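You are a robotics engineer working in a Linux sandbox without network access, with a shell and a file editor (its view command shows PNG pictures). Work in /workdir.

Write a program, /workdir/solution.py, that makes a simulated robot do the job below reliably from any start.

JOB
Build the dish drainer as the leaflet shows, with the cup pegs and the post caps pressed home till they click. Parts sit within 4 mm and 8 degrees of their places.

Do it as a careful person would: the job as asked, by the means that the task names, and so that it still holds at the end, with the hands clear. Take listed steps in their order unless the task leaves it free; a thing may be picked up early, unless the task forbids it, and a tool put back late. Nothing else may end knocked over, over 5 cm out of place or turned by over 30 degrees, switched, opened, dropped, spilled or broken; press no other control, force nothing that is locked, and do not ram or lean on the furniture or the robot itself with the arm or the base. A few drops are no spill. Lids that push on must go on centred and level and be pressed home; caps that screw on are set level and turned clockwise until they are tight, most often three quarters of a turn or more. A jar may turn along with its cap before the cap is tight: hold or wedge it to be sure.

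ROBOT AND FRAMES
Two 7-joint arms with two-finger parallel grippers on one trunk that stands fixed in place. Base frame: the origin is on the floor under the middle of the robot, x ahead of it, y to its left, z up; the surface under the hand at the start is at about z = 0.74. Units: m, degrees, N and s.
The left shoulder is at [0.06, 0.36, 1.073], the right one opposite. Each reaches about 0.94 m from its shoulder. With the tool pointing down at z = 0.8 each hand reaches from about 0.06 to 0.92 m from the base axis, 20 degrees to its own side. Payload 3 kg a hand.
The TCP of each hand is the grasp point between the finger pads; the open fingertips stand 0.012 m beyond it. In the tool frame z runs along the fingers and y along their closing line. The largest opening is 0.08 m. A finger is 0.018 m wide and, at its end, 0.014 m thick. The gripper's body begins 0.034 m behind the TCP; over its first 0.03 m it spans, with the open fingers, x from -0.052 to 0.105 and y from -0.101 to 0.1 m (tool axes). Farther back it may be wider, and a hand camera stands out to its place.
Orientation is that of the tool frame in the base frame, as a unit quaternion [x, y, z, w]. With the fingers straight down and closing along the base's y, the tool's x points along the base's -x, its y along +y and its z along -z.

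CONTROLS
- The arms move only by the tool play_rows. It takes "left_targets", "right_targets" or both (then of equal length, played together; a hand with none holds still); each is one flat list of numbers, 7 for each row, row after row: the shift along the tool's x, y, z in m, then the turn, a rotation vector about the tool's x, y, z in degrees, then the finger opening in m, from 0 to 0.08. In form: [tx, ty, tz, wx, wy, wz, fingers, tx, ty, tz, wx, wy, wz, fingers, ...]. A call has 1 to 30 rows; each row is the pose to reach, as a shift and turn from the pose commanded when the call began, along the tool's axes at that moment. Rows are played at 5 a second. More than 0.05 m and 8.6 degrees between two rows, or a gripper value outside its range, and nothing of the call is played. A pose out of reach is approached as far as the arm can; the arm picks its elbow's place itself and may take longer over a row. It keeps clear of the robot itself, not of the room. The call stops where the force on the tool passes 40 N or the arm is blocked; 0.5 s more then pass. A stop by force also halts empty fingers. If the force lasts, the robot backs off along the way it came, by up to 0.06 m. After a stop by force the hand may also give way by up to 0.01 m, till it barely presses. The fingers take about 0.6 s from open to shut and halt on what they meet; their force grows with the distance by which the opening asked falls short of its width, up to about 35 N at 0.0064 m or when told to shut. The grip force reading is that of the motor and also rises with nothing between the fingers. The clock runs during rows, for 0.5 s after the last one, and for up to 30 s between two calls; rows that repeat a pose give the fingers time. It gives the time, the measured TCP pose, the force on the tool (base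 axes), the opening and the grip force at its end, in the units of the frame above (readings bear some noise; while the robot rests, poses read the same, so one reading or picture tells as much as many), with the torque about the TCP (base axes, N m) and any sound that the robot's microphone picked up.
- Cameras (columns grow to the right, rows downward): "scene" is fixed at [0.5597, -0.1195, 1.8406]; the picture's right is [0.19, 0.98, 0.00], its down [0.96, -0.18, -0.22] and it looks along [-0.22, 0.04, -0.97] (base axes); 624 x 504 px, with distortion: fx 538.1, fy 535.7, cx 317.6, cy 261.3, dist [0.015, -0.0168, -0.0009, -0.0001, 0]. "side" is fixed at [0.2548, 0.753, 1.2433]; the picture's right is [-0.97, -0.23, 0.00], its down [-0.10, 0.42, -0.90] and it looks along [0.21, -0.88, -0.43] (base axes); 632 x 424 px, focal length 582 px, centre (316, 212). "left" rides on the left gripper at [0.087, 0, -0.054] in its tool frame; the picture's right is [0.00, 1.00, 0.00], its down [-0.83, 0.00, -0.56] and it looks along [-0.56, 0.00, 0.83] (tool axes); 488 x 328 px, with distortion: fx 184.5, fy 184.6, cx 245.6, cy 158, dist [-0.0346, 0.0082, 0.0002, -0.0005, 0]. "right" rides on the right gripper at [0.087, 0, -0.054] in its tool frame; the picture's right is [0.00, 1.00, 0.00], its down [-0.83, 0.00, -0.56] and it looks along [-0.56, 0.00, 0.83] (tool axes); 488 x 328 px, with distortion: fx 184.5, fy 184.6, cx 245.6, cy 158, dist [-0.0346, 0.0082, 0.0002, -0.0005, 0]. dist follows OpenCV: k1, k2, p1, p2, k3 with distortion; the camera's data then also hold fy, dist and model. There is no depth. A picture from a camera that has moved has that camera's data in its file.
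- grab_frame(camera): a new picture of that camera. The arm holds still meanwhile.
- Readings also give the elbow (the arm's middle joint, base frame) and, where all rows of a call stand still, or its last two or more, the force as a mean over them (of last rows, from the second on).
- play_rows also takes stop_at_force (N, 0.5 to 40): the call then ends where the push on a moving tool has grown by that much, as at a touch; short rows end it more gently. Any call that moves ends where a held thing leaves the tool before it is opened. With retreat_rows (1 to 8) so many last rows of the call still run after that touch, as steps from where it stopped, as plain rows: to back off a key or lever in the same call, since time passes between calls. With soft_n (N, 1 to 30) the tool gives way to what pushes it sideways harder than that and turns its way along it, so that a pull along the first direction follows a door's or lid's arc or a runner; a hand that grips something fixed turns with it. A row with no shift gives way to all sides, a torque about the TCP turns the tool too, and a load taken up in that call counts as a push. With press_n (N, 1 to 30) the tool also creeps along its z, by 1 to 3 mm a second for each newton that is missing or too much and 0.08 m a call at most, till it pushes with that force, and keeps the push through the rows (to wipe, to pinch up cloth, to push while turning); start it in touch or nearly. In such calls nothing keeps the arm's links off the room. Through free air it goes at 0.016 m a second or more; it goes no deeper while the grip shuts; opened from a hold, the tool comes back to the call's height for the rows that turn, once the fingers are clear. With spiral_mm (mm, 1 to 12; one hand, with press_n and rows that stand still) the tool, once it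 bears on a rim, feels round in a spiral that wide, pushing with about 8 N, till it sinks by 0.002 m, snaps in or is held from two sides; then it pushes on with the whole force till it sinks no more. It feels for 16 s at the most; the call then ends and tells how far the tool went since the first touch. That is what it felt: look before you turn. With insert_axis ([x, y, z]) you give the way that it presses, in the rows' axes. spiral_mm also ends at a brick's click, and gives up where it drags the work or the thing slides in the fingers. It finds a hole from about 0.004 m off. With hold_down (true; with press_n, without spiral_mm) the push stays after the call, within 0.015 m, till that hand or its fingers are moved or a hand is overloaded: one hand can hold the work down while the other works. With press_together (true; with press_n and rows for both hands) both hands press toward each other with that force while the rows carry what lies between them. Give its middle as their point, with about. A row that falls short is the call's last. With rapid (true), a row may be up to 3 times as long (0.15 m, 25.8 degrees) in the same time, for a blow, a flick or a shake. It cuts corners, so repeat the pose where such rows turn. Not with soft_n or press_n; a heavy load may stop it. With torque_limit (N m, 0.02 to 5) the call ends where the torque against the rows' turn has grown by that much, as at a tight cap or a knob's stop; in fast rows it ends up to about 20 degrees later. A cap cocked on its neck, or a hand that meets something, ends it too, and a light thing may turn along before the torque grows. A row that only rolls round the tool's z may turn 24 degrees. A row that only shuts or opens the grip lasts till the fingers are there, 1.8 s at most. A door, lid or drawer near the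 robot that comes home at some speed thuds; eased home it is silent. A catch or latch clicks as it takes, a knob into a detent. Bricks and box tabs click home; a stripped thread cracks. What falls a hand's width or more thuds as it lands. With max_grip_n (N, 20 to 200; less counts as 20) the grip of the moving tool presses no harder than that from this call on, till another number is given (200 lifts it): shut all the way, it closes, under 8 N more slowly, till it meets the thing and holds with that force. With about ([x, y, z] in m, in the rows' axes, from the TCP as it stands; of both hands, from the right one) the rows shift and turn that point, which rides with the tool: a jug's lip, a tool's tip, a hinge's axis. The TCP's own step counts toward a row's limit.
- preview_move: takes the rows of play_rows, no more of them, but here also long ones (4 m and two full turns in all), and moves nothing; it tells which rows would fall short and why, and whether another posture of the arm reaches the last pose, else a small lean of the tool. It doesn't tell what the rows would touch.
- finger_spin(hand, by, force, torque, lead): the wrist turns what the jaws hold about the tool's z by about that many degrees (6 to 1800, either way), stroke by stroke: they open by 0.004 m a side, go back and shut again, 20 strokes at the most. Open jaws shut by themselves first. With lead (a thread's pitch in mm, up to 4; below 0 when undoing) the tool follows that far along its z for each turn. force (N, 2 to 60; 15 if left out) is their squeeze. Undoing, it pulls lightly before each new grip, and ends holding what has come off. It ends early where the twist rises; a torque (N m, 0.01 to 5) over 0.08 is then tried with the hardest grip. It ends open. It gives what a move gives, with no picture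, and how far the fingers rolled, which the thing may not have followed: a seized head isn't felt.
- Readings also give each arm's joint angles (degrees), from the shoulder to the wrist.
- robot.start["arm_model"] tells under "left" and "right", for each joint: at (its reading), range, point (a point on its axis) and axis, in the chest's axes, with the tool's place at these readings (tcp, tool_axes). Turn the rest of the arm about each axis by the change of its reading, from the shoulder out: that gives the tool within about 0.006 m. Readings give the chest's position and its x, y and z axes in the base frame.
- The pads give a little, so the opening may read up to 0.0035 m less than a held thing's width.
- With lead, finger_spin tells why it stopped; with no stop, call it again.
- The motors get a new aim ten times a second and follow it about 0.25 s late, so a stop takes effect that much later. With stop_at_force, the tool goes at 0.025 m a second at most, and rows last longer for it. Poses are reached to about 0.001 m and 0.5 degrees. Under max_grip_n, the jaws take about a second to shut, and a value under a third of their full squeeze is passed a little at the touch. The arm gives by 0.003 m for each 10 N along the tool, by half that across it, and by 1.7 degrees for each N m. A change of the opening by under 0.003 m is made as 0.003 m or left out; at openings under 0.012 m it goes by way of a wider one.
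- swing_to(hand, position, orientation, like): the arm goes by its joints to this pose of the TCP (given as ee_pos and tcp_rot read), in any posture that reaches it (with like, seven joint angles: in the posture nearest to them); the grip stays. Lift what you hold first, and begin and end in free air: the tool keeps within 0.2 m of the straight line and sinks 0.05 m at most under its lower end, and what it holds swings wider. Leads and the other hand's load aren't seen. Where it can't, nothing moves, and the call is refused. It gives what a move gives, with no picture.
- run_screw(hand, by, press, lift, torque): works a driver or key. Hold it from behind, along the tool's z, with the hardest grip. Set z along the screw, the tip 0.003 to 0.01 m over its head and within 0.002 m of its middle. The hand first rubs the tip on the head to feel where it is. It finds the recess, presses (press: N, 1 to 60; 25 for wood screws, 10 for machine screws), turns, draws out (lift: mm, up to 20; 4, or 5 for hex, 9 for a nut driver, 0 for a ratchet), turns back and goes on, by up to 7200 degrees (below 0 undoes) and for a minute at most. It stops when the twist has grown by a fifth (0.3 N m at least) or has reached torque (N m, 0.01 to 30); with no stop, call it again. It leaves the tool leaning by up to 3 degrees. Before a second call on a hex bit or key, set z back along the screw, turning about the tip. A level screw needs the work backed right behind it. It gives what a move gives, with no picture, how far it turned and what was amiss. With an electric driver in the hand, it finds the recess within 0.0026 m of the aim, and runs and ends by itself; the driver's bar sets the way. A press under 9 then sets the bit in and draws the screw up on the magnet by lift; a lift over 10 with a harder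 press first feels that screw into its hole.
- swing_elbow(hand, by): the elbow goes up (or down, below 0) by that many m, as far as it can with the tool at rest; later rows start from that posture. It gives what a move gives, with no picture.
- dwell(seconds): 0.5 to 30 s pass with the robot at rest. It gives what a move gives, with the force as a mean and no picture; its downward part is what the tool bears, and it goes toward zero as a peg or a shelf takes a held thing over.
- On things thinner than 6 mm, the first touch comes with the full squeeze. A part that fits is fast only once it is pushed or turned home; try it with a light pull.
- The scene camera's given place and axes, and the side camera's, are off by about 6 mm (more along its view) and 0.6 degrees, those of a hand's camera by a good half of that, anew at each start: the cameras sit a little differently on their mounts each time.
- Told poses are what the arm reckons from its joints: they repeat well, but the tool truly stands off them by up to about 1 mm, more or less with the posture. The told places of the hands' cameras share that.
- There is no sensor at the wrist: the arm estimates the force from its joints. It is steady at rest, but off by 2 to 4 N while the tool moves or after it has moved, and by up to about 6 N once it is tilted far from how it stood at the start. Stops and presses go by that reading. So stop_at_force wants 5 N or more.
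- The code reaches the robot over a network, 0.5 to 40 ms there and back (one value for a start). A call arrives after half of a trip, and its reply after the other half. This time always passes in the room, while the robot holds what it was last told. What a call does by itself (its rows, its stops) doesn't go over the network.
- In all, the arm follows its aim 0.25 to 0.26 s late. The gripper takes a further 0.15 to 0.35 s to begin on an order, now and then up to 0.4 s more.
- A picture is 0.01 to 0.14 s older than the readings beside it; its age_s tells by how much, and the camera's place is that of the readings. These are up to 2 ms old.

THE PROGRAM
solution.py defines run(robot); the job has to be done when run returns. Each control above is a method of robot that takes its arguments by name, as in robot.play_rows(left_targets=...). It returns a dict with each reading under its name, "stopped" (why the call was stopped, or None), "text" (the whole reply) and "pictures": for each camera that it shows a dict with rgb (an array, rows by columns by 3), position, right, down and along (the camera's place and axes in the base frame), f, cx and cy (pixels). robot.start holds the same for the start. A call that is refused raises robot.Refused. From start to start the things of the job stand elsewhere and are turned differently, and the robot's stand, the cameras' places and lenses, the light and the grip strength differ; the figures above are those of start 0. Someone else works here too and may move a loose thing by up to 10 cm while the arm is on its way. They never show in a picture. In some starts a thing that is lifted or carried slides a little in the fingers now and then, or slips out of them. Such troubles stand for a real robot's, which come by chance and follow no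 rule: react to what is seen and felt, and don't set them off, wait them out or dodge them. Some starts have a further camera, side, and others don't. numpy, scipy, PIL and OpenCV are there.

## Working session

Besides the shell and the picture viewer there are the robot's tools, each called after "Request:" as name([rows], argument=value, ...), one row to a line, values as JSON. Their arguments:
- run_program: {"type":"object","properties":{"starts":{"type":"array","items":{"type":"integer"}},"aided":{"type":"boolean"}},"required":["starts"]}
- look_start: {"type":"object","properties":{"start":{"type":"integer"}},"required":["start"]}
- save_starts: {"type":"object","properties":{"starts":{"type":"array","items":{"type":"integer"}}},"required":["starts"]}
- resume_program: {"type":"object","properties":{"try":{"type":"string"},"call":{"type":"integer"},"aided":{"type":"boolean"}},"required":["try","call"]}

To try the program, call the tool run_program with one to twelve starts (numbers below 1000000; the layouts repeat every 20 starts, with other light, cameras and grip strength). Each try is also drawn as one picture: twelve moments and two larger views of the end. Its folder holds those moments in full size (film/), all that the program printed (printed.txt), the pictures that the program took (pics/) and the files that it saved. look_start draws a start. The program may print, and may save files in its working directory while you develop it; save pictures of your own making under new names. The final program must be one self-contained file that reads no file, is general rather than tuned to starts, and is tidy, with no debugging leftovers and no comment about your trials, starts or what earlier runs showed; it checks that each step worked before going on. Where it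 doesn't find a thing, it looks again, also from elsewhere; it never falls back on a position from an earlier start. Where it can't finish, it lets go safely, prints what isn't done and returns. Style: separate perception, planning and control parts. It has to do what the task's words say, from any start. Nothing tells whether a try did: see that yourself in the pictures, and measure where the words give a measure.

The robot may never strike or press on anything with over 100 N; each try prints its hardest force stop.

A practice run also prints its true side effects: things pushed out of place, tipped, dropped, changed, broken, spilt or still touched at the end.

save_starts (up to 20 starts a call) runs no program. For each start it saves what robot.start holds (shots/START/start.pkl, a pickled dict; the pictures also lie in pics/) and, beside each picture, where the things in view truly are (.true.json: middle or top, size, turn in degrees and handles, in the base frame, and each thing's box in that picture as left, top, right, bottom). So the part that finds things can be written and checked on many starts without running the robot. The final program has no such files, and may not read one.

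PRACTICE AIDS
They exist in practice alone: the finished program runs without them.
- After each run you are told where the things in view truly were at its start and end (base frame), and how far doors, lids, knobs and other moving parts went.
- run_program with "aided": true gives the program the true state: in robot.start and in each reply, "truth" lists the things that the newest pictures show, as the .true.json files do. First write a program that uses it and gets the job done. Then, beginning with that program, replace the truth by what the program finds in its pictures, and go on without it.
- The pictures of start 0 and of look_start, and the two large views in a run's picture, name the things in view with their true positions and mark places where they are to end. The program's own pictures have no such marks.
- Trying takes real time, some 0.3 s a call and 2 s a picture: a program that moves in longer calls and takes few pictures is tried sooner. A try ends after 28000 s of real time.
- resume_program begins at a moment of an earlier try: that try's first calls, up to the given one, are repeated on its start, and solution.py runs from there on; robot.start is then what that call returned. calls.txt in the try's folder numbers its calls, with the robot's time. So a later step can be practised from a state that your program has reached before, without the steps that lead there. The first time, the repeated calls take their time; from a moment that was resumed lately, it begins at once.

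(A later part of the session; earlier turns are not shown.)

```bash
cd /workdir; ls; ls dev; wc -l dev/p*.py; cat dev/build.py
```

```text
dev
pics
runs
shots
solution.py
start0
truth.py
ba0.py
brief.py
build.py
cal.pkl
e1.py
e2.py
e3.py
exp.py
explib.py
f0.pkl
f1.pkl
f10.pkl
f11.pkl
f14.pkl
f15.pkl
f16.pkl
f17.pkl
f18.pkl
f19.pkl
f4.pkl
f5.pkl
f6.pkl
f7.pkl
f8.pkl
f9.pkl
lib.py
log.txt
mont.py
o1.txt
o2.txt
old
old2
old3
ov0.py
p0_head.py
p1_models.py
p2_perception.py
p3_world.py
p4_plan.py
p5_control.py
p6_job.py
p7_debug.py
s0.pkl
s1.pkl
s10.pkl
s11.pkl
s12.pkl
s13.pkl
s14.pkl
s15.pkl
s16.pkl
s17.pkl
s18.pkl
s19.pkl
s2.pkl
s20.pkl
s21.pkl
s22.pkl
s23.pkl
s24.pkl
s25.pkl
s26.pkl
s27.pkl
s28.pkl
s29.pkl
s3.pkl
s30.pkl
s4.pkl
s5.pkl
s6.pkl
s7.pkl
s8.pkl
s9.pkl
sv.py
t1.py
t10.py
t11.py
t12.py
t13.py
t14.py
t15.py
t16.py
t16b.py
t17.py
t18.py
t2.py
t3.py
t4.py
t5.py
t6.py
t7.py
t8.py
t9.py
vis0.py
w0.pkl
w1.pkl
w2.pkl
w3.pkl
w4.pkl
w5.pkl
w6.pkl
w7.pkl
w8.pkl
w9.pkl
x0.npy
   96 dev/p0_head.py
  309 dev/p1_models.py
  388 dev/p2_perception.py
  189 dev/p3_world.py
  397 dev/p4_plan.py
  127 dev/p5_control.py
  497 dev/p6_job.py
   47 dev/p7_debug.py
 2050 total
import glob,sys,re
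s=''.join(open(f).read() for f in sorted(glob.glob('/workdir/dev/p[0-9]_*.py')))
if 'final' in sys.argv:
    s=''.join(l for l in s.splitlines(True) if not l.rstrip().endswith('# DEBUG')).rstrip()+'\n'
s=s.replace('_CFG = dict()','_CFG = dict(%s)'%', '.join(a for a in sys.argv[1:] if '=' in a))
compile(s,'solution.py','exec')
open('/workdir/solution.py','w').write(s); print(len(s.splitlines()),'lines')
```

```bash
cd /workdir; cat dev/p0*.py dev/p1*.py dev/p2*.py
```

```text
"""Build the dish drainer: hoops, pegs, pots, posts, rails and caps, in the leaflet's order.

Perception fits models of the parts to the edges in the hand cameras' pictures.
Planning chooses the arm and a grasp that clears everything around it.
Control moves the arms, with guarded contacts. The job ties the three together.
Units are metres and degrees; a pose is a 4 x 4 matrix.
"""
import copy
import itertools
from collections import namedtuple

import cv2
import numpy as np
from scipy.spatial import cKDTree
from scipy.spatial.transform import Rotation

# ---------------------------------------------------------------------------
# Geometry
# ---------------------------------------------------------------------------

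MM = 0.001


def pose(x=0.0, y=0.0, z=0.0, yaw=0.0, pitch=0.0, roll=0.0):
    result = np.eye(4)
    result[:3, :3] = Rotation.from_euler("ZYX", [yaw, pitch, roll], degrees=True).as_matrix()
    result[:3, 3] = x, y, z
    return result


def twist(vector):
    """The pose given by a shift and a rotation vector."""
    result = np.eye(4)
    result[:3, :3] = Rotation.from_rotvec(vector[3:], degrees=True).as_matrix()
    result[:3, 3] = vector[:3]
    return result


def difference(start, end):
    """The shift and rotation vector from start to end, in the axes of start."""
    step = inverse(start) @ end
    return np.r_[step[:3, 3], Rotation.from_matrix(step[:3, :3]).as_rotvec(degrees=True)]


def inverse(frame):
    return np.linalg.inv(frame)


def carry(frame, points):
    return np.asarray(points) @ frame[:3, :3].T + frame[:3, 3]


def shifted(frame, x=0.0, y=0.0, z=0.0):
    return pose(x, y, z) @ frame


def at_height(frame, z):
    return shifted(frame, z=z - frame[2, 3])


def heading(frame):
    return np.degrees(np.arctan2(frame[1, 0], frame[0, 0]))


def tilt(frame):
    return np.degrees(np.arccos(np.clip(frame[2, 2], -1, 1)))


def upright(frame):
    return pose(*frame[:3, 3], heading(frame))


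def about(height, change):
    return pose(z=height) @ change @ pose(z=-height)


def wrap(angle, period=360.0):
    return (angle + period / 2) % period - period / 2


def apart(one, other):
    """The level distance between two poses."""
    return np.linalg.norm(one[:2, 3] - other[:2, 3])


def unit(vectors):
    return vectors / np.maximum(np.linalg.norm(vectors, axis=-1, keepdims=True), 1e-12)


def spaced(low, high, step):
    return np.linspace(low, high, max(2, int(np.ceil((high - low) / step)) + 1))


def lattice(*lines):
    return np.array(list(itertools.product(*lines)))


# ---------------------------------------------------------------------------
# Models of the things, in mm, each with its origin under its middle
# ---------------------------------------------------------------------------

# What tells an edge's inner side from its outer one: weights on red, green and blue.
LIGHT, DARK, BLUE, GREY, BLACK, WHITE, ANY = range(7)
CUES = np.array([[1, 1, 1], [-1, -1, -1], [-2, 0, 2], [-3, 0, 4.5], [-3, 0, 1.2], [0, 0, 3], [0, 0, 0]]) / 3

Edges = namedtuple("Edges", "points along inward cue")
Contour = namedtuple("Contour", "solid cue lowest highest step", defaults=(-1, 1000, 2))


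def joined(groups):
    return Edges(*(np.concatenate(column) for column in zip(*groups)))


def chosen(edges, mask):
    return Edges(*(column[mask] for column in edges))


def circle(radius, z, x=0.0, y=0.0, count=None):
    angles = np.linspace(0, 2 * np.pi, count or max(32, int(radius * 2)), endpoint=False)
    return np.c_[x + radius * np.cos(angles), y + radius * np.sin(angles), 0 * angles + z] * MM


def round_edge(radius, z, cue, x=0.0, y=0.0):
    points = circle(radius, z, x, y)
    inward = unit(points.mean(0) - points)
    return Edges(points, np.cross(inward, [0, 0, 1]), inward, np.full(len(points), cue))


def polygon_edge(corners, cue, step):
    """Evenly spaced edge points round a closed convex polygon."""
    sides = np.roll(corners, -1, 0) - corners
    lengths = np.linalg.norm(sides, axis=1)
    ends = np.cumsum(lengths)
    places = np.arange(step / 2, ends[-1], step)
    side = np.searchsorted(ends, places)
    along = unit(sides[side])
    points = corners[side] + along * (places - ends[side] + lengths[side])[:, None]
    inward = corners.mean(0) - points
    inward -= along * (inward * along).sum(1, keepdims=True)
    return Edges(points, along, unit(inward), np.full(len(points), cue))


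def square_edge(length_x, length_y, z, cue):
    corners = np.array([[i * length_x / 2, j * length_y / 2, z]
                        for i, j in ((1, 1), (-1, 1), (-1, -1), (1, -1))])
    return polygon_edge(corners * MM, cue, 5 * MM)


def turned(*profile, x=0.0, y=0.0):
    """Surface points of a convex body of revolution, from (radius, height) pairs."""
    rings = []
    for (r0, z0), (r1, z1) in zip(profile, profile[1:]):
        for z in spaced(z0, z1, 6):
            rings.append(circle(np.interp(z, [z0, z1], [r0, r1]), z, x, y, 32))
    return np.concatenate(rings)


def block(length_x, length_y, height):
    """Points on the top of a box and round its foot."""
    top = [[x, y, height] for x in spaced(-length_x / 2, length_x / 2, 6)
           for y in spaced(-length_y / 2, length_y / 2, 6)]
    return np.r_[np.array(top) * MM, square_edge(length_x, length_y, 0, ANY).points]


def highest(points):
    """The highest of these points over each small patch of ground."""
    points = points[np.argsort(-points[:, 2])]
    return points[np.unique(np.round(points[:, :2] / (2 * MM)), axis=0, return_index=True)[1]]


def silhouette(solid, eye):
    """The points of a convex solid that make its outline as seen from the eye, in order."""
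    rays = solid - eye
    ahead = unit(rays.mean(0))
    across = np.linalg.svd(ahead[None])[2][1:]
    flat = rays @ across.T / np.maximum(rays @ ahead, MM)[:, None]
    return solid[cv2.convexHull(flat.astype(np.float32), returnPoints=False).ravel()]


def within(outline, eye, points):
    sides = (points - eye) @ np.cross(outline - eye, np.roll(outline, -1, 0) - eye).T
    return (sides > 0).all(1) | (sides < 0).all(1)


class Shape:
    """Convex solids, for clearance and occlusion, and the edges that a camera sees of them.

    Layers run from the top down, and a contour hides what lies behind it in later layers.
    A flat layer shows from above, or from below if it lies on the underside.
    The mark is a flat outline, as seen from above, by which the thing is searched for.
    """

    def __init__(self, name, solids, layers, mark=None, symmetry=0):
        self.name, self.solids, self.layers, self.mark, self.symmetry = name, solids, layers, mark, symmetry
        self.points = np.concatenate(solids)
        self.tops = highest(self.points)
        self.height, self.floor = self.tops[:, 2].max(), -1.0

    def sunk(self, depth):
        """The same shape, with its feet hidden in their holes."""
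        shape = copy.copy(self)
        shape.floor = depth
        return shape

    def edges(self, eye):
        groups, screens = [], []
        for layer in self.layers:
            edges, own = layer, []
            if isinstance(layer, Contour):
                own = [silhouette(layer.solid, eye)]
                edges = polygon_edge(own[0], layer.cue, layer.step * MM)
                heights = edges.points[:, 2] / MM
                edges = chosen(edges, (heights >= layer.lowest) & (heights <= layer.highest))
            elif not np.ptp(layer.points[:, 2]) and (eye[2] - layer.points[0, 2]) * (layer.points[0, 2] - MM) < 0:
                continue
            for screen in screens:
                edges = chosen(edges, ~within(screen, eye, edges.points))
            groups.append(chosen(edges, edges.points[:, 2] > self.floor))
            screens += own
        return joined(groups)


def places(xs, ys, z):
    return [pose(x * MM, y * MM, z * MM) for y in ys for x in xs]


def base_shape():
    sockets = ([(x, y, 28.2, 7.3, 5.2) for x in (-42, 42) for y in (38, 72, 106, 140)]
               + [(x, y, 25.4, 9.7, 7.1) for x in (-38, 38) for y in (-62, -4)]
               + [(x, y, 30.0, 9.9, 7.0) for x in (-82, 82) for y in (-165, 165)]
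               + [(x, -126, 20.5, 32.2, 27.6) for x in (-34, 34)])
    lines = [square_edge(200, 364, 16, GREY), square_edge(196, 360, 16, DARK)]
    for x, y, z, outer, inner in sockets:
        lines += [round_edge(outer, z, LIGHT, x, y), round_edge(inner, z, DARK, x, y)]
    solids = [np.r_[block(196, 360, 10), lines[0].points, lines[1].points]]
    solids += [turned((outer, 10), (outer, z), x=x, y=y) for x, y, z, outer, _ in sockets]
    return Shape("base", solids, lines, mark=lines[0], symmetry=360)


def hoop_shape():
    sleeve = carry(pose(z=87.5 * MM, pitch=90), turned((4.9, -25.3), (6.5, -23.7), (6.5, 23.7), (4.9, 25.3)))
    legs = [turned((2.2, 0), (3, 1), (3, 70), x=x) for x in (-42, 42)]
    bends = [np.r_[circle(3, 70, 42 * side), circle(3, 84, 38 * side), circle(3, 91, 27 * side)]
             for side in (-1, 1)]
    layers = [Contour(sleeve, LIGHT, step=1.5)] + [Contour(leg, ANY, -1, 66, 4) for leg in legs]
    return Shape("plate hoop", [sleeve] + legs + bends, layers, symmetry=180)


def peg_shape():
    stem, collar = turned((6.5, 18), (6.5, 92.4), (3.6, 96)), turned((8.7, 16.5), (8.7, 17.6))
    foot = turned((3, 0), (4, 1.5), (4, 16))
    return Shape("cup peg", [stem, collar, foot],
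                 [Contour(stem, BLUE, 26), Contour(collar, BLUE), Contour(foot, BLUE, -1, 14)])


def post_shape():
    shaft, pin = turned((7.9, 19), (7.9, 104)), turned((3.6, 104), (3.6, 128), (2.2, 130))
    foot = turned((3, 0), (4, 1.5), (4, 19))
    layers = [Contour(pin, ANY, 112, step=1), round_edge(7.9, 104, LIGHT), Contour(shaft, ANY, 0, 98, 3),
              Contour(foot, ANY, -1, 14)]
    return Shape("corner post", [shaft, pin, foot], layers)


def pot_shape():
    wall = turned((27, 0), (27, 100))
    rim = [round_edge(26.9, 100, LIGHT), round_edge(24, 100, DARK)]
    return Shape("cutlery pot", [wall], rim + [Contour(wall, ANY, -1, 90, 4)], mark=joined(rim))


def rail_shape():
    bar = block(19, 354, 14)
    holes = [round_edge(4.8, z, DARK, y=y) for y in (-165, 165) for z in (0, 14)]
    return Shape("side rail", [bar], holes + [Contour(bar, LIGHT, step=5)],
                 mark=square_edge(19, 354, 14, LIGHT), symmetry=180)


def cap_shape():
    body = turned((11.5, 0), (11.5, 15.5), (8.7, 18))
    layers = [round_edge(4.5, 0, DARK), Contour(body, BLACK, step=1.5)]
    return Shape("post cap", [body], layers, mark=round_edge(12.5, 10, BLACK))


def rack_shape():
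    plate = block(110, 176, 18)
    return Shape("rack", [plate], [Contour(plate, GREY, step=2)], square_edge(110, 176, 18, GREY), 180)


def stocked_rack(*kinds):
    """A rack with its parts in it, to be recognised as a whole."""
    layers = [layer._replace(solid=carry(place, layer.solid), lowest=max(layer.lowest, 18), step=4)
              for kind in kinds for place in IN_RACK[kind] for layer in kind.layers
              if isinstance(layer, Contour) and layer.highest > 18]
    return Shape("stocked rack", RACK.solids, layers + RACK.layers, RACK.mark, 360)


BASE, RACK = base_shape(), rack_shape()
HOOP, PEG, POT, POST, RAIL, CAP = (hoop_shape(), peg_shape(), pot_shape(), post_shape(),
                                   rail_shape(), cap_shape())

# Where the parts stand in their racks, and where the leaflet wants them on the base.
RACK_ROW = (-69, -23, 23, 69)
IN_RACK = {HOOP: places([0], RACK_ROW, 4), PEG: places([-35], RACK_ROW, 4),
           POST: places([35], RACK_ROW, 4)}
ON_BASE = {HOOP: places([0], (140, 106, 72, 38), 10), PEG: places((38, -38), (-4, -62), 10.7),
           POT: places((34, -34), [-126], 10), POST: places((82, -82), (-165, 165), 11),
           RAIL: places((82, -82), [0], 115), CAP: places((82, -82), (-165, 165), 129)}

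# How a part is held and fitted.
#   height, width, yaw: the TCP's height over its foot, its width there, and the tool's yaw on it
#   swing, slide: how far the hand's camera can follow it, should it swing or slide down between the pads
#   entry: how deep it goes into or over its seat
#   margin: how high the hand may end with the part yet seated; None where only a click tells
Handling = namedtuple("Handling", "height width yaw swing slide entry margin")
HANDLING = {HOOP: Handling(0.084, 0.013, 0, 12, 0, 0.018, 0.013),
            PEG: Handling(0.079, 0.013, 0, 0, 0, 0.015, None),
            POT: Handling(0.083, 0.054, 0, 0, 0.024, 0.011, 0.005),
            POST: Handling(0.101, 0.016, 0, 0, 0, 0.019, 0.014),
            RAIL: Handling(0.0145, 0.019, 90, 6, 0.01, 0.026, 0.005),
            CAP: Handling(0.0145, 0.023, 0, 0, 0, 0.012, None)}



def shining(shape, *layers):
    """A metal part as it looks when it lies, with its -x side up, and mirrors the light from above."""
    return Shape(shape.name, shape.solids, layers, symmetry=shape.symmetry)


def pot_ends():
    arcs = []
    for z, way in ((0, 1), (100, -1)):
        ring = round_edge(27, z, WHITE)
        arcs.append(chosen(ring._replace(inward=0 * ring.inward + (0, 0, way)), ring.points[:, 0] < -0.012))
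    return joined(arcs)


SLEEVE = shining(HOOP, Contour(HOOP.solids[0], WHITE, step=1.5))
LYING_POST = shining(POST, Contour(POST.solids[0], WHITE, step=3), Contour(POST.solids[1], WHITE, 106, step=1),
                     Contour(POST.solids[2], WHITE, -1, 17, 1))
LYING_POT = shining(POT, pot_ends(), Contour(turned((25.5, 0), (25.5, 100)), WHITE, 4, 96, 5))

# How a fallen part is sought: by a level outline (the mark) of a stretch of its body (the core).
#   spine: that stretch's middle on the part, with x along it
#   turns, tilts, slide, spins, rise: how the spine may differ from the mark that was found
Sign = namedtuple("Sign", "model mark core spine turns tilts slide spins rise",
                  defaults=([0], [0], 0.002, [0], 0.0025))
EITHER_WAY, SLANTS = (-4, 0, 4, 176, 180, 184), spaced(-56, 56, 7)
SIGNS = {
    HOOP: [Sign(HOOP, square_edge(48, 13, 0, WHITE), SLEEVE, pose(z=0.0875), (-5, 0, 5), SLANTS, 0.012,
                range(0, 360, 4))],
    PEG: [Sign(PEG, square_edge(70, 13, 0, BLUE), PEG, pose(z=0.056, pitch=-90), EITHER_WAY, SLANTS, 0.02)],
    POST: [Sign(LYING_POST, square_edge(84, 15, 0, WHITE), LYING_POST, pose(z=0.062, pitch=-90), EITHER_WAY,
                SLANTS, 0.03)],
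    POT: [Sign(LYING_POT, square_edge(100, 46, 0, WHITE), LYING_POT, pose(-0.015, 0, 0.05, pitch=-90),
               (-8, -4, 0, 4, 8), SLANTS, 0.006, [0], 0.015),
          Sign(POT, round_edge(27, 0, WHITE), POT, pose(z=0.1)),
          Sign(POT, round_edge(27, 0, WHITE), POT, pose(roll=180))],
    RAIL: [Sign(RAIL, square_edge(354, 17, 0, WHITE), RAIL, pose(z=0.007, yaw=90), (-1.5, 0, 1.5), SLANTS / 3, 0.03,
                range(-75, 91, 15))],
    CAP: [Sign(CAP, round_edge(12, 0, BLACK), CAP, pose(z=0.009, pitch=-90), range(0, 360, 24), spaced(-90, 90, 30))]}

# Where a fallen part can be gripped: a frame with x along the handle. A flat handle is gripped along
< truncated lines 362-513 >
...r, outer, cue):
    """How strongly the colours on the two sides speak for an edge of this kind."""
    step = inner - outer
    signed = np.einsum("n...c,nc->n...", step, CUES[cue])
    unsigned = np.sqrt((step ** 2).mean(-1))
    is_any = (cue == ANY).reshape(-1, *[1] * (signed.ndim - 1))
    return np.where(is_any, unsigned, signed)


def trace(view, pixels, normals, cue, reach):
    """Along each normal: the offset of the best edge in pixels, and whether it is a clear one."""
    steps = np.arange(-reach - 1, reach + 1.01, 0.25)
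    light = view.sample(pixels[:, None] + steps[:, None] * normals[:, None], view.light)
    level = np.maximum(light.mean((1, 2)), 1e-4)
    response = contrast(light[:, 6:], light[:, :-6], cue) / (GAMMA * level[:, None])
    steps = steps[3:-3]
    peaks = np.zeros(response.shape, bool)
    peaks[:, 1:-1] = (response[:, 1:-1] >= response[:, :-2]) & (response[:, 1:-1] > response[:, 2:])
    ranked = np.where(peaks, response * np.exp(-0.5 * (steps / reach) ** 2), -np.inf)
    best, rows = np.clip(ranked.argmax(1), 1, len(steps) - 2), np.arange(len(pixels))
    before, peak, after = (response[rows, best + k] for k in (-1, 0, 1))
    offsets = steps[best] + 0.125 * (before - after) / np.minimum(before - 2 * peak + after, -1e-9)
    clear = peaks[rows, best] & (peak > 0.03 + 0.01 / level ** (1 / GAMMA))
    return np.where(clear, offsets, 0.0), clear


def adjust(residuals, values, spread):
    """One robust Gauss-Newton step on pixel residuals, with a prior that draws the values to zero."""
    now = residuals(values)
    slopes = np.stack([residuals(values + step) - now for step in np.diag(spread) * 1e-3], 1) * 1e3
    change = np.zeros(len(values))
    for scale in (2.0, 1.0, 0.5, 0.4, 0.4):
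        weights = 4 / (1 + ((now + slopes @ change) / scale) ** 2)
        normal = slopes.T @ (slopes * weights[:, None]) + np.eye(len(values))
        change = -np.linalg.solve(normal, slopes.T @ (weights * now) + values / spread)
    return values + change * spread


def match(view, shape, place, cover, reach):
    """Model points, their normals, the edge pixels found for them, and the count of points tried."""
    edges, pixels, normals = view.visible_edges(shape, place, cover)
    if not len(pixels):
        return edges.points, normals, pixels, 0
    offsets, clear = trace(view, pixels, normals, edges.cue, reach)
    found = pixels + offsets[:, None] * normals
    return edges.points[clear], normals[clear], found[clear], len(pixels)


def freed(shape):
    """The spread for a standing thing whose height is measured too."""
    return (FLAT if shape.symmetry else ROUND) + (0, 0, 0.001, 0, 0, 0)


def nudges(turns=(0,), heights=(0,)):
    return [pose(z=height, yaw=turn) for turn in turns for height in heights]


def leanings(shape):
    """The ways in which a part may lean in its holes."""
    return [pose(roll=lean) for lean in ((0, -2.5, 2.5, -5, 5) if shape is HOOP else (0,))]


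def scan(views, covers, shape, guesses, shifts=np.zeros((1, 3))):
    """The guess, and its shift along its own axes, that puts the most contrast on the model's edges."""
    best_score, best = -np.inf, guesses[0]
    for place in guesses:
        total, count = np.zeros(len(shifts)), 10
        for view, cover in zip(views, covers):
            edges, _, normals = view.visible_edges(shape, place, cover)
            if len(normals):
                keep = slice(None, None, 1 + len(normals) * len(views) // 200)
                edges, normals = chosen(edges, keep), normals[keep, None]
                pixels = view.project(carry(place, edges.points[:, None] + shifts))
                inner, outer = view.sample(pixels + 0.8 * normals), view.sample(pixels - 0.8 * normals)
                strength = contrast(inner, outer, edges.cue) / (20 + (inner + outer).mean(-1) / 2)
                total, count = total + np.tanh(3 * strength).sum(0), count + len(normals)
        if total.max() / count > best_score:
            best_score, best = total.max() / count, place @ pose(*shifts[total.argmax()])
    return best


def fit(views, shape, guess, spread=None, solids=(), radius=0.0, variants=None, pivot=0.0):
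    """Refine a pose on the pictures' edges. Support is the share of visible edge that agrees.

    The search takes in level shifts up to the radius and the given variants of the guess.
    The thing turns about the point that lies at the pivot's height.
    """
    if not views:
        return Fit(guess, 0.0, 0)
    if spread is None:
        spread = FLAT if shape.symmetry else ROUND
    solids = [solid for solid in solids if solid[:, 2].max() > guess[2, 3] + 0.02]
    covers = [view.cover(solids) for view in views]
    if radius or variants:
        pixel = np.linalg.norm(guess[:3, 3] - views[0].eye) / views[0].focal[0]
        line = np.unique(spaced(-radius, radius, np.clip(0.7 * pixel, 0.0006, 0.002)))
        shifts = lattice(line, line, [0])
        shifts = shifts[np.linalg.norm(shifts, axis=1) <= radius]
        guess = scan(views[:1], covers, shape, [guess @ variant for variant in variants or nudges()], shifts)

    def place(trial):
        return guess @ about(pivot, twist(trial))

    def residuals(trial):
        return np.concatenate([((view.project(carry(place(trial), points)) - found) * normals).sum(1)
                               for view, (points, normals, found, _) in zip(views, matches)])

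    values = np.zeros(6)
    for reach in (2.5, 1.5, 1.25, 1.25):
        matches = [match(view, shape, place(values), cover, reach) for view, cover in zip(views, covers)]
        values = adjust(residuals, values, spread)
    tried = sum(entry[3] for entry in matches)
    return Fit(place(values), (np.abs(residuals(values)) < 0.8).sum() / max(tried, 1), tried)


def fit_held(view, shape, held, least=-0.003, most=0.0):
    """A held part's pose in the tool frame, if it has swung between the pads or slid down this far."""
    handling = HANDLING[shape]
    swings = spaced(-handling.swing, handling.swing, 1.2) if handling.swing else [0]
    slides = spaced(least, most, 0.0015) if most else [0]
    variants = [about(handling.height, pose(z=-slide, roll=swing)) for slide in slides for swing in swings]
    spread = np.array([1e-4, 3e-4, 0.002 if most else 1e-4, handling.swing / 4 + 0.01, 0.01, 0.01])
    found = fit([view], shape, view.tool @ held, spread, variants=variants, pivot=handling.height)
    return found._replace(pose=inverse(view.tool) @ found.pose)


def table_grid(step, z, area=TABLE_AREA):
    x0, x1, y0, y1 = area
    return np.stack(np.broadcast_arrays(np.arange(x0, x1, step)[:, None], np.arange(y0, y1, step), z), -1)


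def slope_map(views, masks, grid, cue):
    """Which way, and how clearly, the cue rises at the points of a level grid."""
    slopes, weights = 0, 1e-5
    for view, mask in zip(views, masks):
        pixels = view.project(grid)
        valid = cv2.erode(view.sample(pixels, mask), np.ones((3, 3))) * (view.depth(grid) > 0.02)
        weight = valid * view.merit(grid) ** 2
        colours = cv2.GaussianBlur(view.sample(pixels), (0, 0), 0.6)
        slope = np.stack(np.gradient(colours @ CUES[cue]))
        slopes = slopes + slope * weight / (np.linalg.norm(slope, axis=0) + 2 + 0.04 * colours.mean(-1))
        weights = weights + weight
    return (slopes / weights).astype(np.float32)


def spot(views, mark, heights, most, area=TABLE_AREA, solids=()):
    """Level poses at which a mark shows, the clearest first; what the solids hide is left out."""
    radii = np.linalg.norm(mark.points[:, :2], axis=1)
    step = 0.004 if radii.max() > 0.1 else 0.002
    half, signs = int(radii.max() / step) + 2, np.where(mark.cue == mark.cue[0], 1, -1)[:, None]
    kernels = {}
    for turn in np.arange(-90, 90, max(2, 0.15 / radii.max())) if np.ptp(radii) > 0.005 else [0]:
        cells = np.round(carry(pose(yaw=turn), mark.points)[:, :2] / step).astype(int) + half
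        kernels[turn] = np.zeros((2 * half + 1, 2 * half + 1, 2), np.float32)
        np.add.at(kernels[turn], tuple(cells.T), (carry(pose(yaw=turn), mark.inward) * signs)[:, :2] / len(cells))
    masks = [(view.cover(solids) == np.inf).astype(np.uint8) for view in views]
    ground = table_grid(step, TABLE, area)
    best, levels_and_turns = np.full(ground.shape[:2], -np.inf), np.zeros((*ground.shape[:2], 2))
    for height in heights:
        slopes = slope_map(views, masks, ground + (0, 0, height), mark.cue[0])
        for turn, kernel in kernels.items():
            score = sum(cv2.filter2D(slopes[k], -1, kernel[..., k], borderType=cv2.BORDER_CONSTANT) for k in (0, 1))
            levels_and_turns[score > best] = TABLE + height, turn
            np.maximum(best, score, out=best)
    rows, columns = np.nonzero((best > 0.15) & (best >= cv2.dilate(best, np.ones((9, 9)))))
    order = np.argsort(-best[rows, columns])[:most]
    if _LAST.get('v'): print(np.round(best[rows, columns][order], 2))  # DEBUG
    return [pose(*ground[i, j, :2], *levels_and_turns[i, j]) for i, j in zip(rows[order], columns[order])]


def spot_standing(views, shape, most):
    """Rough poses of a thing that stands on the table."""
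    return [at_height(place, TABLE) for place in spot(views, shape.mark, [shape.mark.points[0, 2]], most)]


def fit_fallen(views, model, guess, solids):
    """Refine the pose of a part that may lie in any way."""
    spread = np.array([0.003, 0.003, 0.003, 4, 4, 4 if model.symmetry else 1e-3])
    return fit(views, model, guess, spread, solids, pivot=model.height / 2)


def holes_near_foot(views, covers, place):
    """Whether a lying pot has been taken the wrong way round: its band of holes is nearer to the rim."""
    lead = 0
    for view, cover in zip(views, covers):
        for x, y, _ in circle(27, 0, count=72)[26:47]:
            lines = carry(place, [[(x, y, z) for z in spaced(low, low + 0.016, MM)] for low in (0.008, 0.076)])
            if view.sees(lines.reshape(-1, 3), cover).all():
                foot, rim = np.log(view.sample(view.project(lines)).mean(-1) + 10).std(1)
                lead += np.tanh(20 * (foot - rim))
    return lead > 0


def follow_sign(views, sign, mark, solids):
    """Fit a fallen part, starting from the pose at which its mark showed."""
    covers, spine = [view.cover(solids) for view in views], mark
    fine = np.array([-2.5, 0, 2.5]) * np.ptp(sign.tilts) / 112
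    for model, angles, slide, rise in ((sign.core, (sign.turns, sign.tilts, [0]), sign.slide, sign.rise),
                                       (sign.core, (fine / 2, fine, [0]), 0.003, 0.0025),
                                       (sign.model, ([0], [0], sign.spins), 0.001, 0.0025)):
        guesses = [spine @ pose(0, 0, 0, *turn) @ inverse(sign.spine) for turn in lattice(*angles)]
        shifts = lattice(spaced(-slide, slide, 0.002), (-0.5, 0, 0.5), spaced(-rise, rise, 0.0025)) * (1, rise, 1)
        spine = scan(views, covers, model, guesses, shifts @ sign.spine[:3, :3].T) @ sign.spine
    found = fit_fallen(views, sign.model, spine @ inverse(sign.spine), solids)
    if sign.model is LYING_POT and holes_near_foot(views, covers, found.pose):
        return found._replace(pose=found.pose @ about(POT.height / 2, pose(roll=180)))
    return found


def find_base(view, support=0.55):
    guesses = [guess @ pose(yaw=turn) for guess in spot_standing([view], BASE, 2) for turn in (0, 180)]
    variants = nudges((-1.5, 0, 1.5), (-0.008, 0, 0.008))
    fits = [fit([view], BASE, guess, LOOSE, (), 0.012, variants) for guess in guesses]
    best = max(fits, key=lambda found: found.support * found.count, default=None)
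    return best.pose if best and best.support > support else None


def calibrate(views, base):
    """The camera's true seat on its hand and the base's pose, from several views; None if they disagree."""
    spread = np.r_[[0.004] * 3, [0.5] * 3, 0.02, 0.02, 0.003, 1e-3, 1e-3, 10, [0.0003] * 3 * len(views)]
    values = np.zeros(len(spread))
    for radius, variants in ((0.014, nudges((-1, 0, 1), spaced(-0.012, 0.012, 0.006))), (0.004, nudges())):
        place = base @ twist(values[6:12])
        singles = [fit([view], BASE, place, LOOSE, (), radius, variants) for view in views]
        bar = max(0.4, 0.75 * max(single.support for single in singles))
        matches = [(view, *match(view, BASE, single.pose, view.cover(()), 1.25)[:3])
                   for view, single in zip(views, singles) if single.support > bar]
        if len(matches) < 3:
            return None

        def residuals(trial):
            mount, place = twist(trial[:6]), base @ twist(trial[6:12])
            return np.concatenate([
                ((view.project(carry(place, points) + slack, view.told @ mount) - found) * normals).sum(1)
                for (view, points, normals, found), slack in zip(matches, trial[12:].reshape(-1, 3))])

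        for _ in range(4):
            values = adjust(residuals, values, spread)
        for view in views:
            view.remount(twist(values[:6]))
    if np.abs(values[12:]).max() > 0.0015:
        return None
    return twist(values[:6]), base @ twist(values[6:12])


def wood_mask(view, base):
    """Which pixels show the table's wood: its hue is learnt round the base, and grey on the base."""
    logs = np.log(cv2.GaussianBlur(view.rgb, (0, 0), 1.0) + 6)
    hue = logs[..., 0] - logs[..., 2]
    cover, learnt = view.cover(()), []
    for ring in (square_edge(270, 420, 0, ANY), square_edge(140, 300, 8, ANY)):
        points = carry(base, ring.points)
        points = points[view.sees(points, cover)]
        if len(points) < 20:
            return None
        learnt.append(view.sample(view.project(points)[None], hue))
    wood, grey = np.percentile(learnt[0], 70), np.median(learnt[1])
    return cv2.medianBlur((hue > grey + 0.6 * (wood - grey)).astype(np.uint8), 3) * view.free


def map_table(views, base):
    """The table's outline, and how high something may stand on each cell of its grid.

    Space is empty wherever some camera sees wood through it.
    """
    masks = [(view, mask) for view in views if (mask := wood_mask(view, base)) is not None]
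    heights = np.zeros(table_grid(CELL, 0).shape[:2])
    standing = np.ones(heights.shape, bool)
    for height in np.arange(0, 0.3, CELL):
        grid = table_grid(CELL, TABLE + height)
        empty = np.any([(view.sample(view.project(grid), mask) > 0) & (view.depth(grid) > 0.02)
                        for view, mask in masks], 0)
        if height == 0:
            _, labels, sizes, _ = cv2.connectedComponentsWithStats(empty.astype(np.uint8), connectivity=4)
            top = labels == 1 + sizes[1:, cv2.CC_STAT_AREA].argmax()
            hull = cv2.convexHull(np.argwhere(top)[:, ::-1].astype(np.int32))
            inside = cv2.fillConvexPoly(np.zeros(heights.shape, np.uint8), hull, 1)
            standing &= cv2.erode(inside, np.ones((5, 5))) > 0
        standing &= ~empty
        heights[standing] = height + CELL
    return inside > 0, heights
```

```bash
cd /workdir; sed -n 262,309p dev/p1_models.py; sed -n 1,110p dev/p2_perception.py
```

```text
                range(-75, 91, 15))],
    CAP: [Sign(CAP, round_edge(12, 0, BLACK), CAP, pose(z=0.009, pitch=-90), range(0, 360, 24), spaced(-90, 90, 30))]}

# Where a fallen part can be gripped: a frame with x along the handle. A flat handle is gripped along
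# its y only. A grip on a spare handle leaves room for the other hand to take the part over.
Handle = namedtuple("Handle", "frame width spare flat", defaults=(False, False))


def rod(heights, width, x=0):
    return [Handle(pose(x * MM, 0, z * MM, pitch=-90), width * MM, 12 < z <= 42) for z in heights]


HANDLES = {HOOP: rod((14, 28, 42, 56), 6, -42) + rod((14, 28, 42, 56), 6, 42) + [Handle(pose(z=0.0875), 0.013)],
           PEG: rod((30, 38, 55, 72, 89), 13),
           POST: rod([9], 8) + rod((29, 42, 60, 78, 95), 16) + rod([120], 7.2),
           POT: rod((14, 28, 40, 55, 70, 85), 54),
           RAIL: [Handle(pose(0, y * MM, 7 * MM, 90, 0, roll), width * MM, abs(y) > 120, True)
                  for y in (-125, -60, 0, 60, 125) for roll, width in ((0, 19), (90, 14))],
           CAP: rod([9], 23)}
ORDER = (HOOP, PEG, POT, POST, RAIL, CAP)
TABLE = 0.74

# The tool pointing down, and its camera's nominal place on it.
DOWN = pose(pitch=180)
CAMERA = pose(0.0866, 0, -0.0538, pitch=-34.23) @ pose(yaw=90)


# The hand as boxes (lowest and highest corner) in the tool frame: body, bracket, camera and wrist.
HAND = np.array([[(-34, -103, -130), (34, 103, -34)], [(-52, -40, -130), (0, 40, -34)],
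                 [(0, -26, -110), (106, 26, -34)], [(-60, -60, -300), (60, 60, -110)]]) * MM


def finger_boxes(opening):
    half = opening / 2 / MM
    boxes = []
    for width, inner, outer, low, high in ((9, 0, 14.5, -7, 12), (9, 1, 17, -11, -7), (9, 2, 20, -16, -11),
                                           (11, 7, 23, -21, -16), (11, 7, 26, -34, -21)):
        boxes += [[(-width, half + inner, low), (width, half + outer, high)],
                  [(-width, -half - outer, low), (width, -half - inner, high)]]
    return np.array(boxes) * MM


def hand_shape(opening, step):
    boxes = np.r_[HAND, finger_boxes(opening)]
    return Shape("hand", [lattice(*(spaced(*ends, step) for ends in box.T)) for box in boxes], [])


HAND_POINTS = hand_shape(0.04, 0.025).points

# ---------------------------------------------------------------------------
# Perception
# ---------------------------------------------------------------------------

Fit = namedtuple("Fit", "pose support count")

# How far a thing may be off a guess: its shift in m and its turn in degrees.
FLAT = np.array([0.02, 0.02, 1e-5, 1e-3, 1e-3, 10.0])
ROUND = np.array([0.02, 0.02, 1e-5, 1e-3, 1e-3, 1e-3])
LOOSE = np.array([0.02, 0.02, 0.006, 0.7, 0.7, 5.0])
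SEATED = np.array([0.001, 0.001, 0.0005, 2.0, 2.0, 1.0])
GAMMA = 2.2
TABLE_AREA = (0.14, 0.96, -0.82, 0.58)
CELL = 0.01
FALLEN_HEIGHTS = np.r_[spaced(0.005, 0.04, 0.004), spaced(0.047, 0.14, 0.008)]


class View:
    """A picture with its camera; opening is that of the fingers which stand in it, if any."""

    def __init__(self, picture, mount=np.eye(4), opening=None):
        axes = np.column_stack([picture["right"], picture["down"], picture["along"]])
        self.told = np.eye(4)
        self.told[:3, :3] = Rotation.from_matrix(axes).as_matrix()
        self.told[:3, 3] = picture["position"]
        self.rgb = picture["rgb"].astype(np.float32)
        self.light = (self.rgb / 255) ** GAMMA
        self.size = np.array(self.rgb.shape[1::-1])
        self.focal = np.array([picture["f"], picture.get("fy", picture["f"])])
        self.centre = np.array([picture["cx"], picture["cy"]])
        self.distortion = picture.get("dist", np.zeros(5))
        self.opening = opening
        self.remount(mount)

    def remount(self, mount):
        self.frame = self.told @ mount
        self.eye = self.frame[:3, 3]
        self.free = np.zeros(self.rgb.shape[:2], np.uint8)
        self.free[4:-4, 4:-4] = 1
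        if self.opening is not None:
            palm = np.array([[-0.02, -0.1, -0.04], [0.019, 0.1, -0.034]])
            for box in [*finger_boxes(self.opening), palm]:
                self.paint(self.free, carry(self.tool, list(itertools.product(*box.T))), 0)

    @property
    def tool(self):
        return self.told @ inverse(CAMERA)

    def project(self, points, frame=None):
        frame = self.frame if frame is None else frame
        local = (points - frame[:3, 3]) @ frame[:3, :3]
        flat = np.clip(local[..., :2] / np.maximum(local[..., 2:], 1e-4), -3, 3)
        x, y = flat[..., 0], flat[..., 1]
        k1, k2, p1, p2, k3 = self.distortion
        r2 = np.minimum(x * x + y * y, 4)
        gain = 1 + r2 * (k1 + r2 * (k2 + r2 * k3))
        bent = np.stack([x * gain + 2 * p1 * x * y + p2 * (r2 + 2 * x * x),
                         y * gain + p1 * (r2 + 2 * y * y) + 2 * p2 * x * y], -1)
        return bent * self.focal + self.centre

    def depth(self, points):
        return (points - self.eye) @ self.frame[:3, 2]

    def merit(self, points):
        """How well it shows the ground at these points: pixels to a mm, less for a slanting look."""
        rays = self.eye - points
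        distance = np.linalg.norm(rays, axis=-1)
        return self.focal[0] * MM / distance * (rays[..., 2] / distance) ** 3

    def paint(self, image, solid, value):
        """Fill the outline of a convex solid, with a small margin."""
        solid = solid[self.depth(solid) > 0.005]
        if len(solid):
            hull = cv2.convexHull(np.round(self.project(solid)).astype(np.int32))
            cv2.fillConvexPoly(image, hull, value)
            cv2.polylines(image, [hull], True, value, 3)

    def cover(self, solids):
        """For each pixel, the depth of the nearest of these solids."""
        nearest = np.where(self.free, np.inf, -np.inf).astype(np.float32)
        for solid in solids:
            layer = np.full(nearest.shape, np.inf, np.float32)
            self.paint(layer, solid, float(self.depth(solid).min()))
            np.minimum(nearest, layer, out=nearest)
        return nearest

    def sees(self, points, cover):
        pixels = np.clip(np.round(self.project(points)), 0, self.size - 1).astype(int)
        depth = self.depth(points)
        return (depth > 0.02) & (cover[pixels[:, 1], pixels[:, 0]] > depth - 0.01)

    def sample(self, pixels, image=None):
        image = self.rgb if image is None else image
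        return cv2.remap(image, pixels.astype(np.float32), None, cv2.INTER_CUBIC)

    def visible_edges(self, shape, place, cover):
        """The model's edge points in view, with their pixels and inward normals in the picture."""
        edges = shape.edges(carry(inverse(place), self.eye))
        edges = chosen(edges, self.sees(carry(place, edges.points), cover))
        pixels = self.project(carry(place, edges.points))
        along = self.project(carry(place, edges.points + edges.along * 1e-4)) - pixels
        inward = self.project(carry(place, edges.points + edges.inward * 1e-4)) - pixels
        normals = unit(along[:, ::-1] * [1, -1])
        return edges, pixels, normals * np.where((normals * inward).sum(1, keepdims=True) < 0, -1, 1)


def contrast(inner, outer, cue):
    """How strongly the colours on the two sides speak for an edge of this kind."""
    step = inner - outer
```

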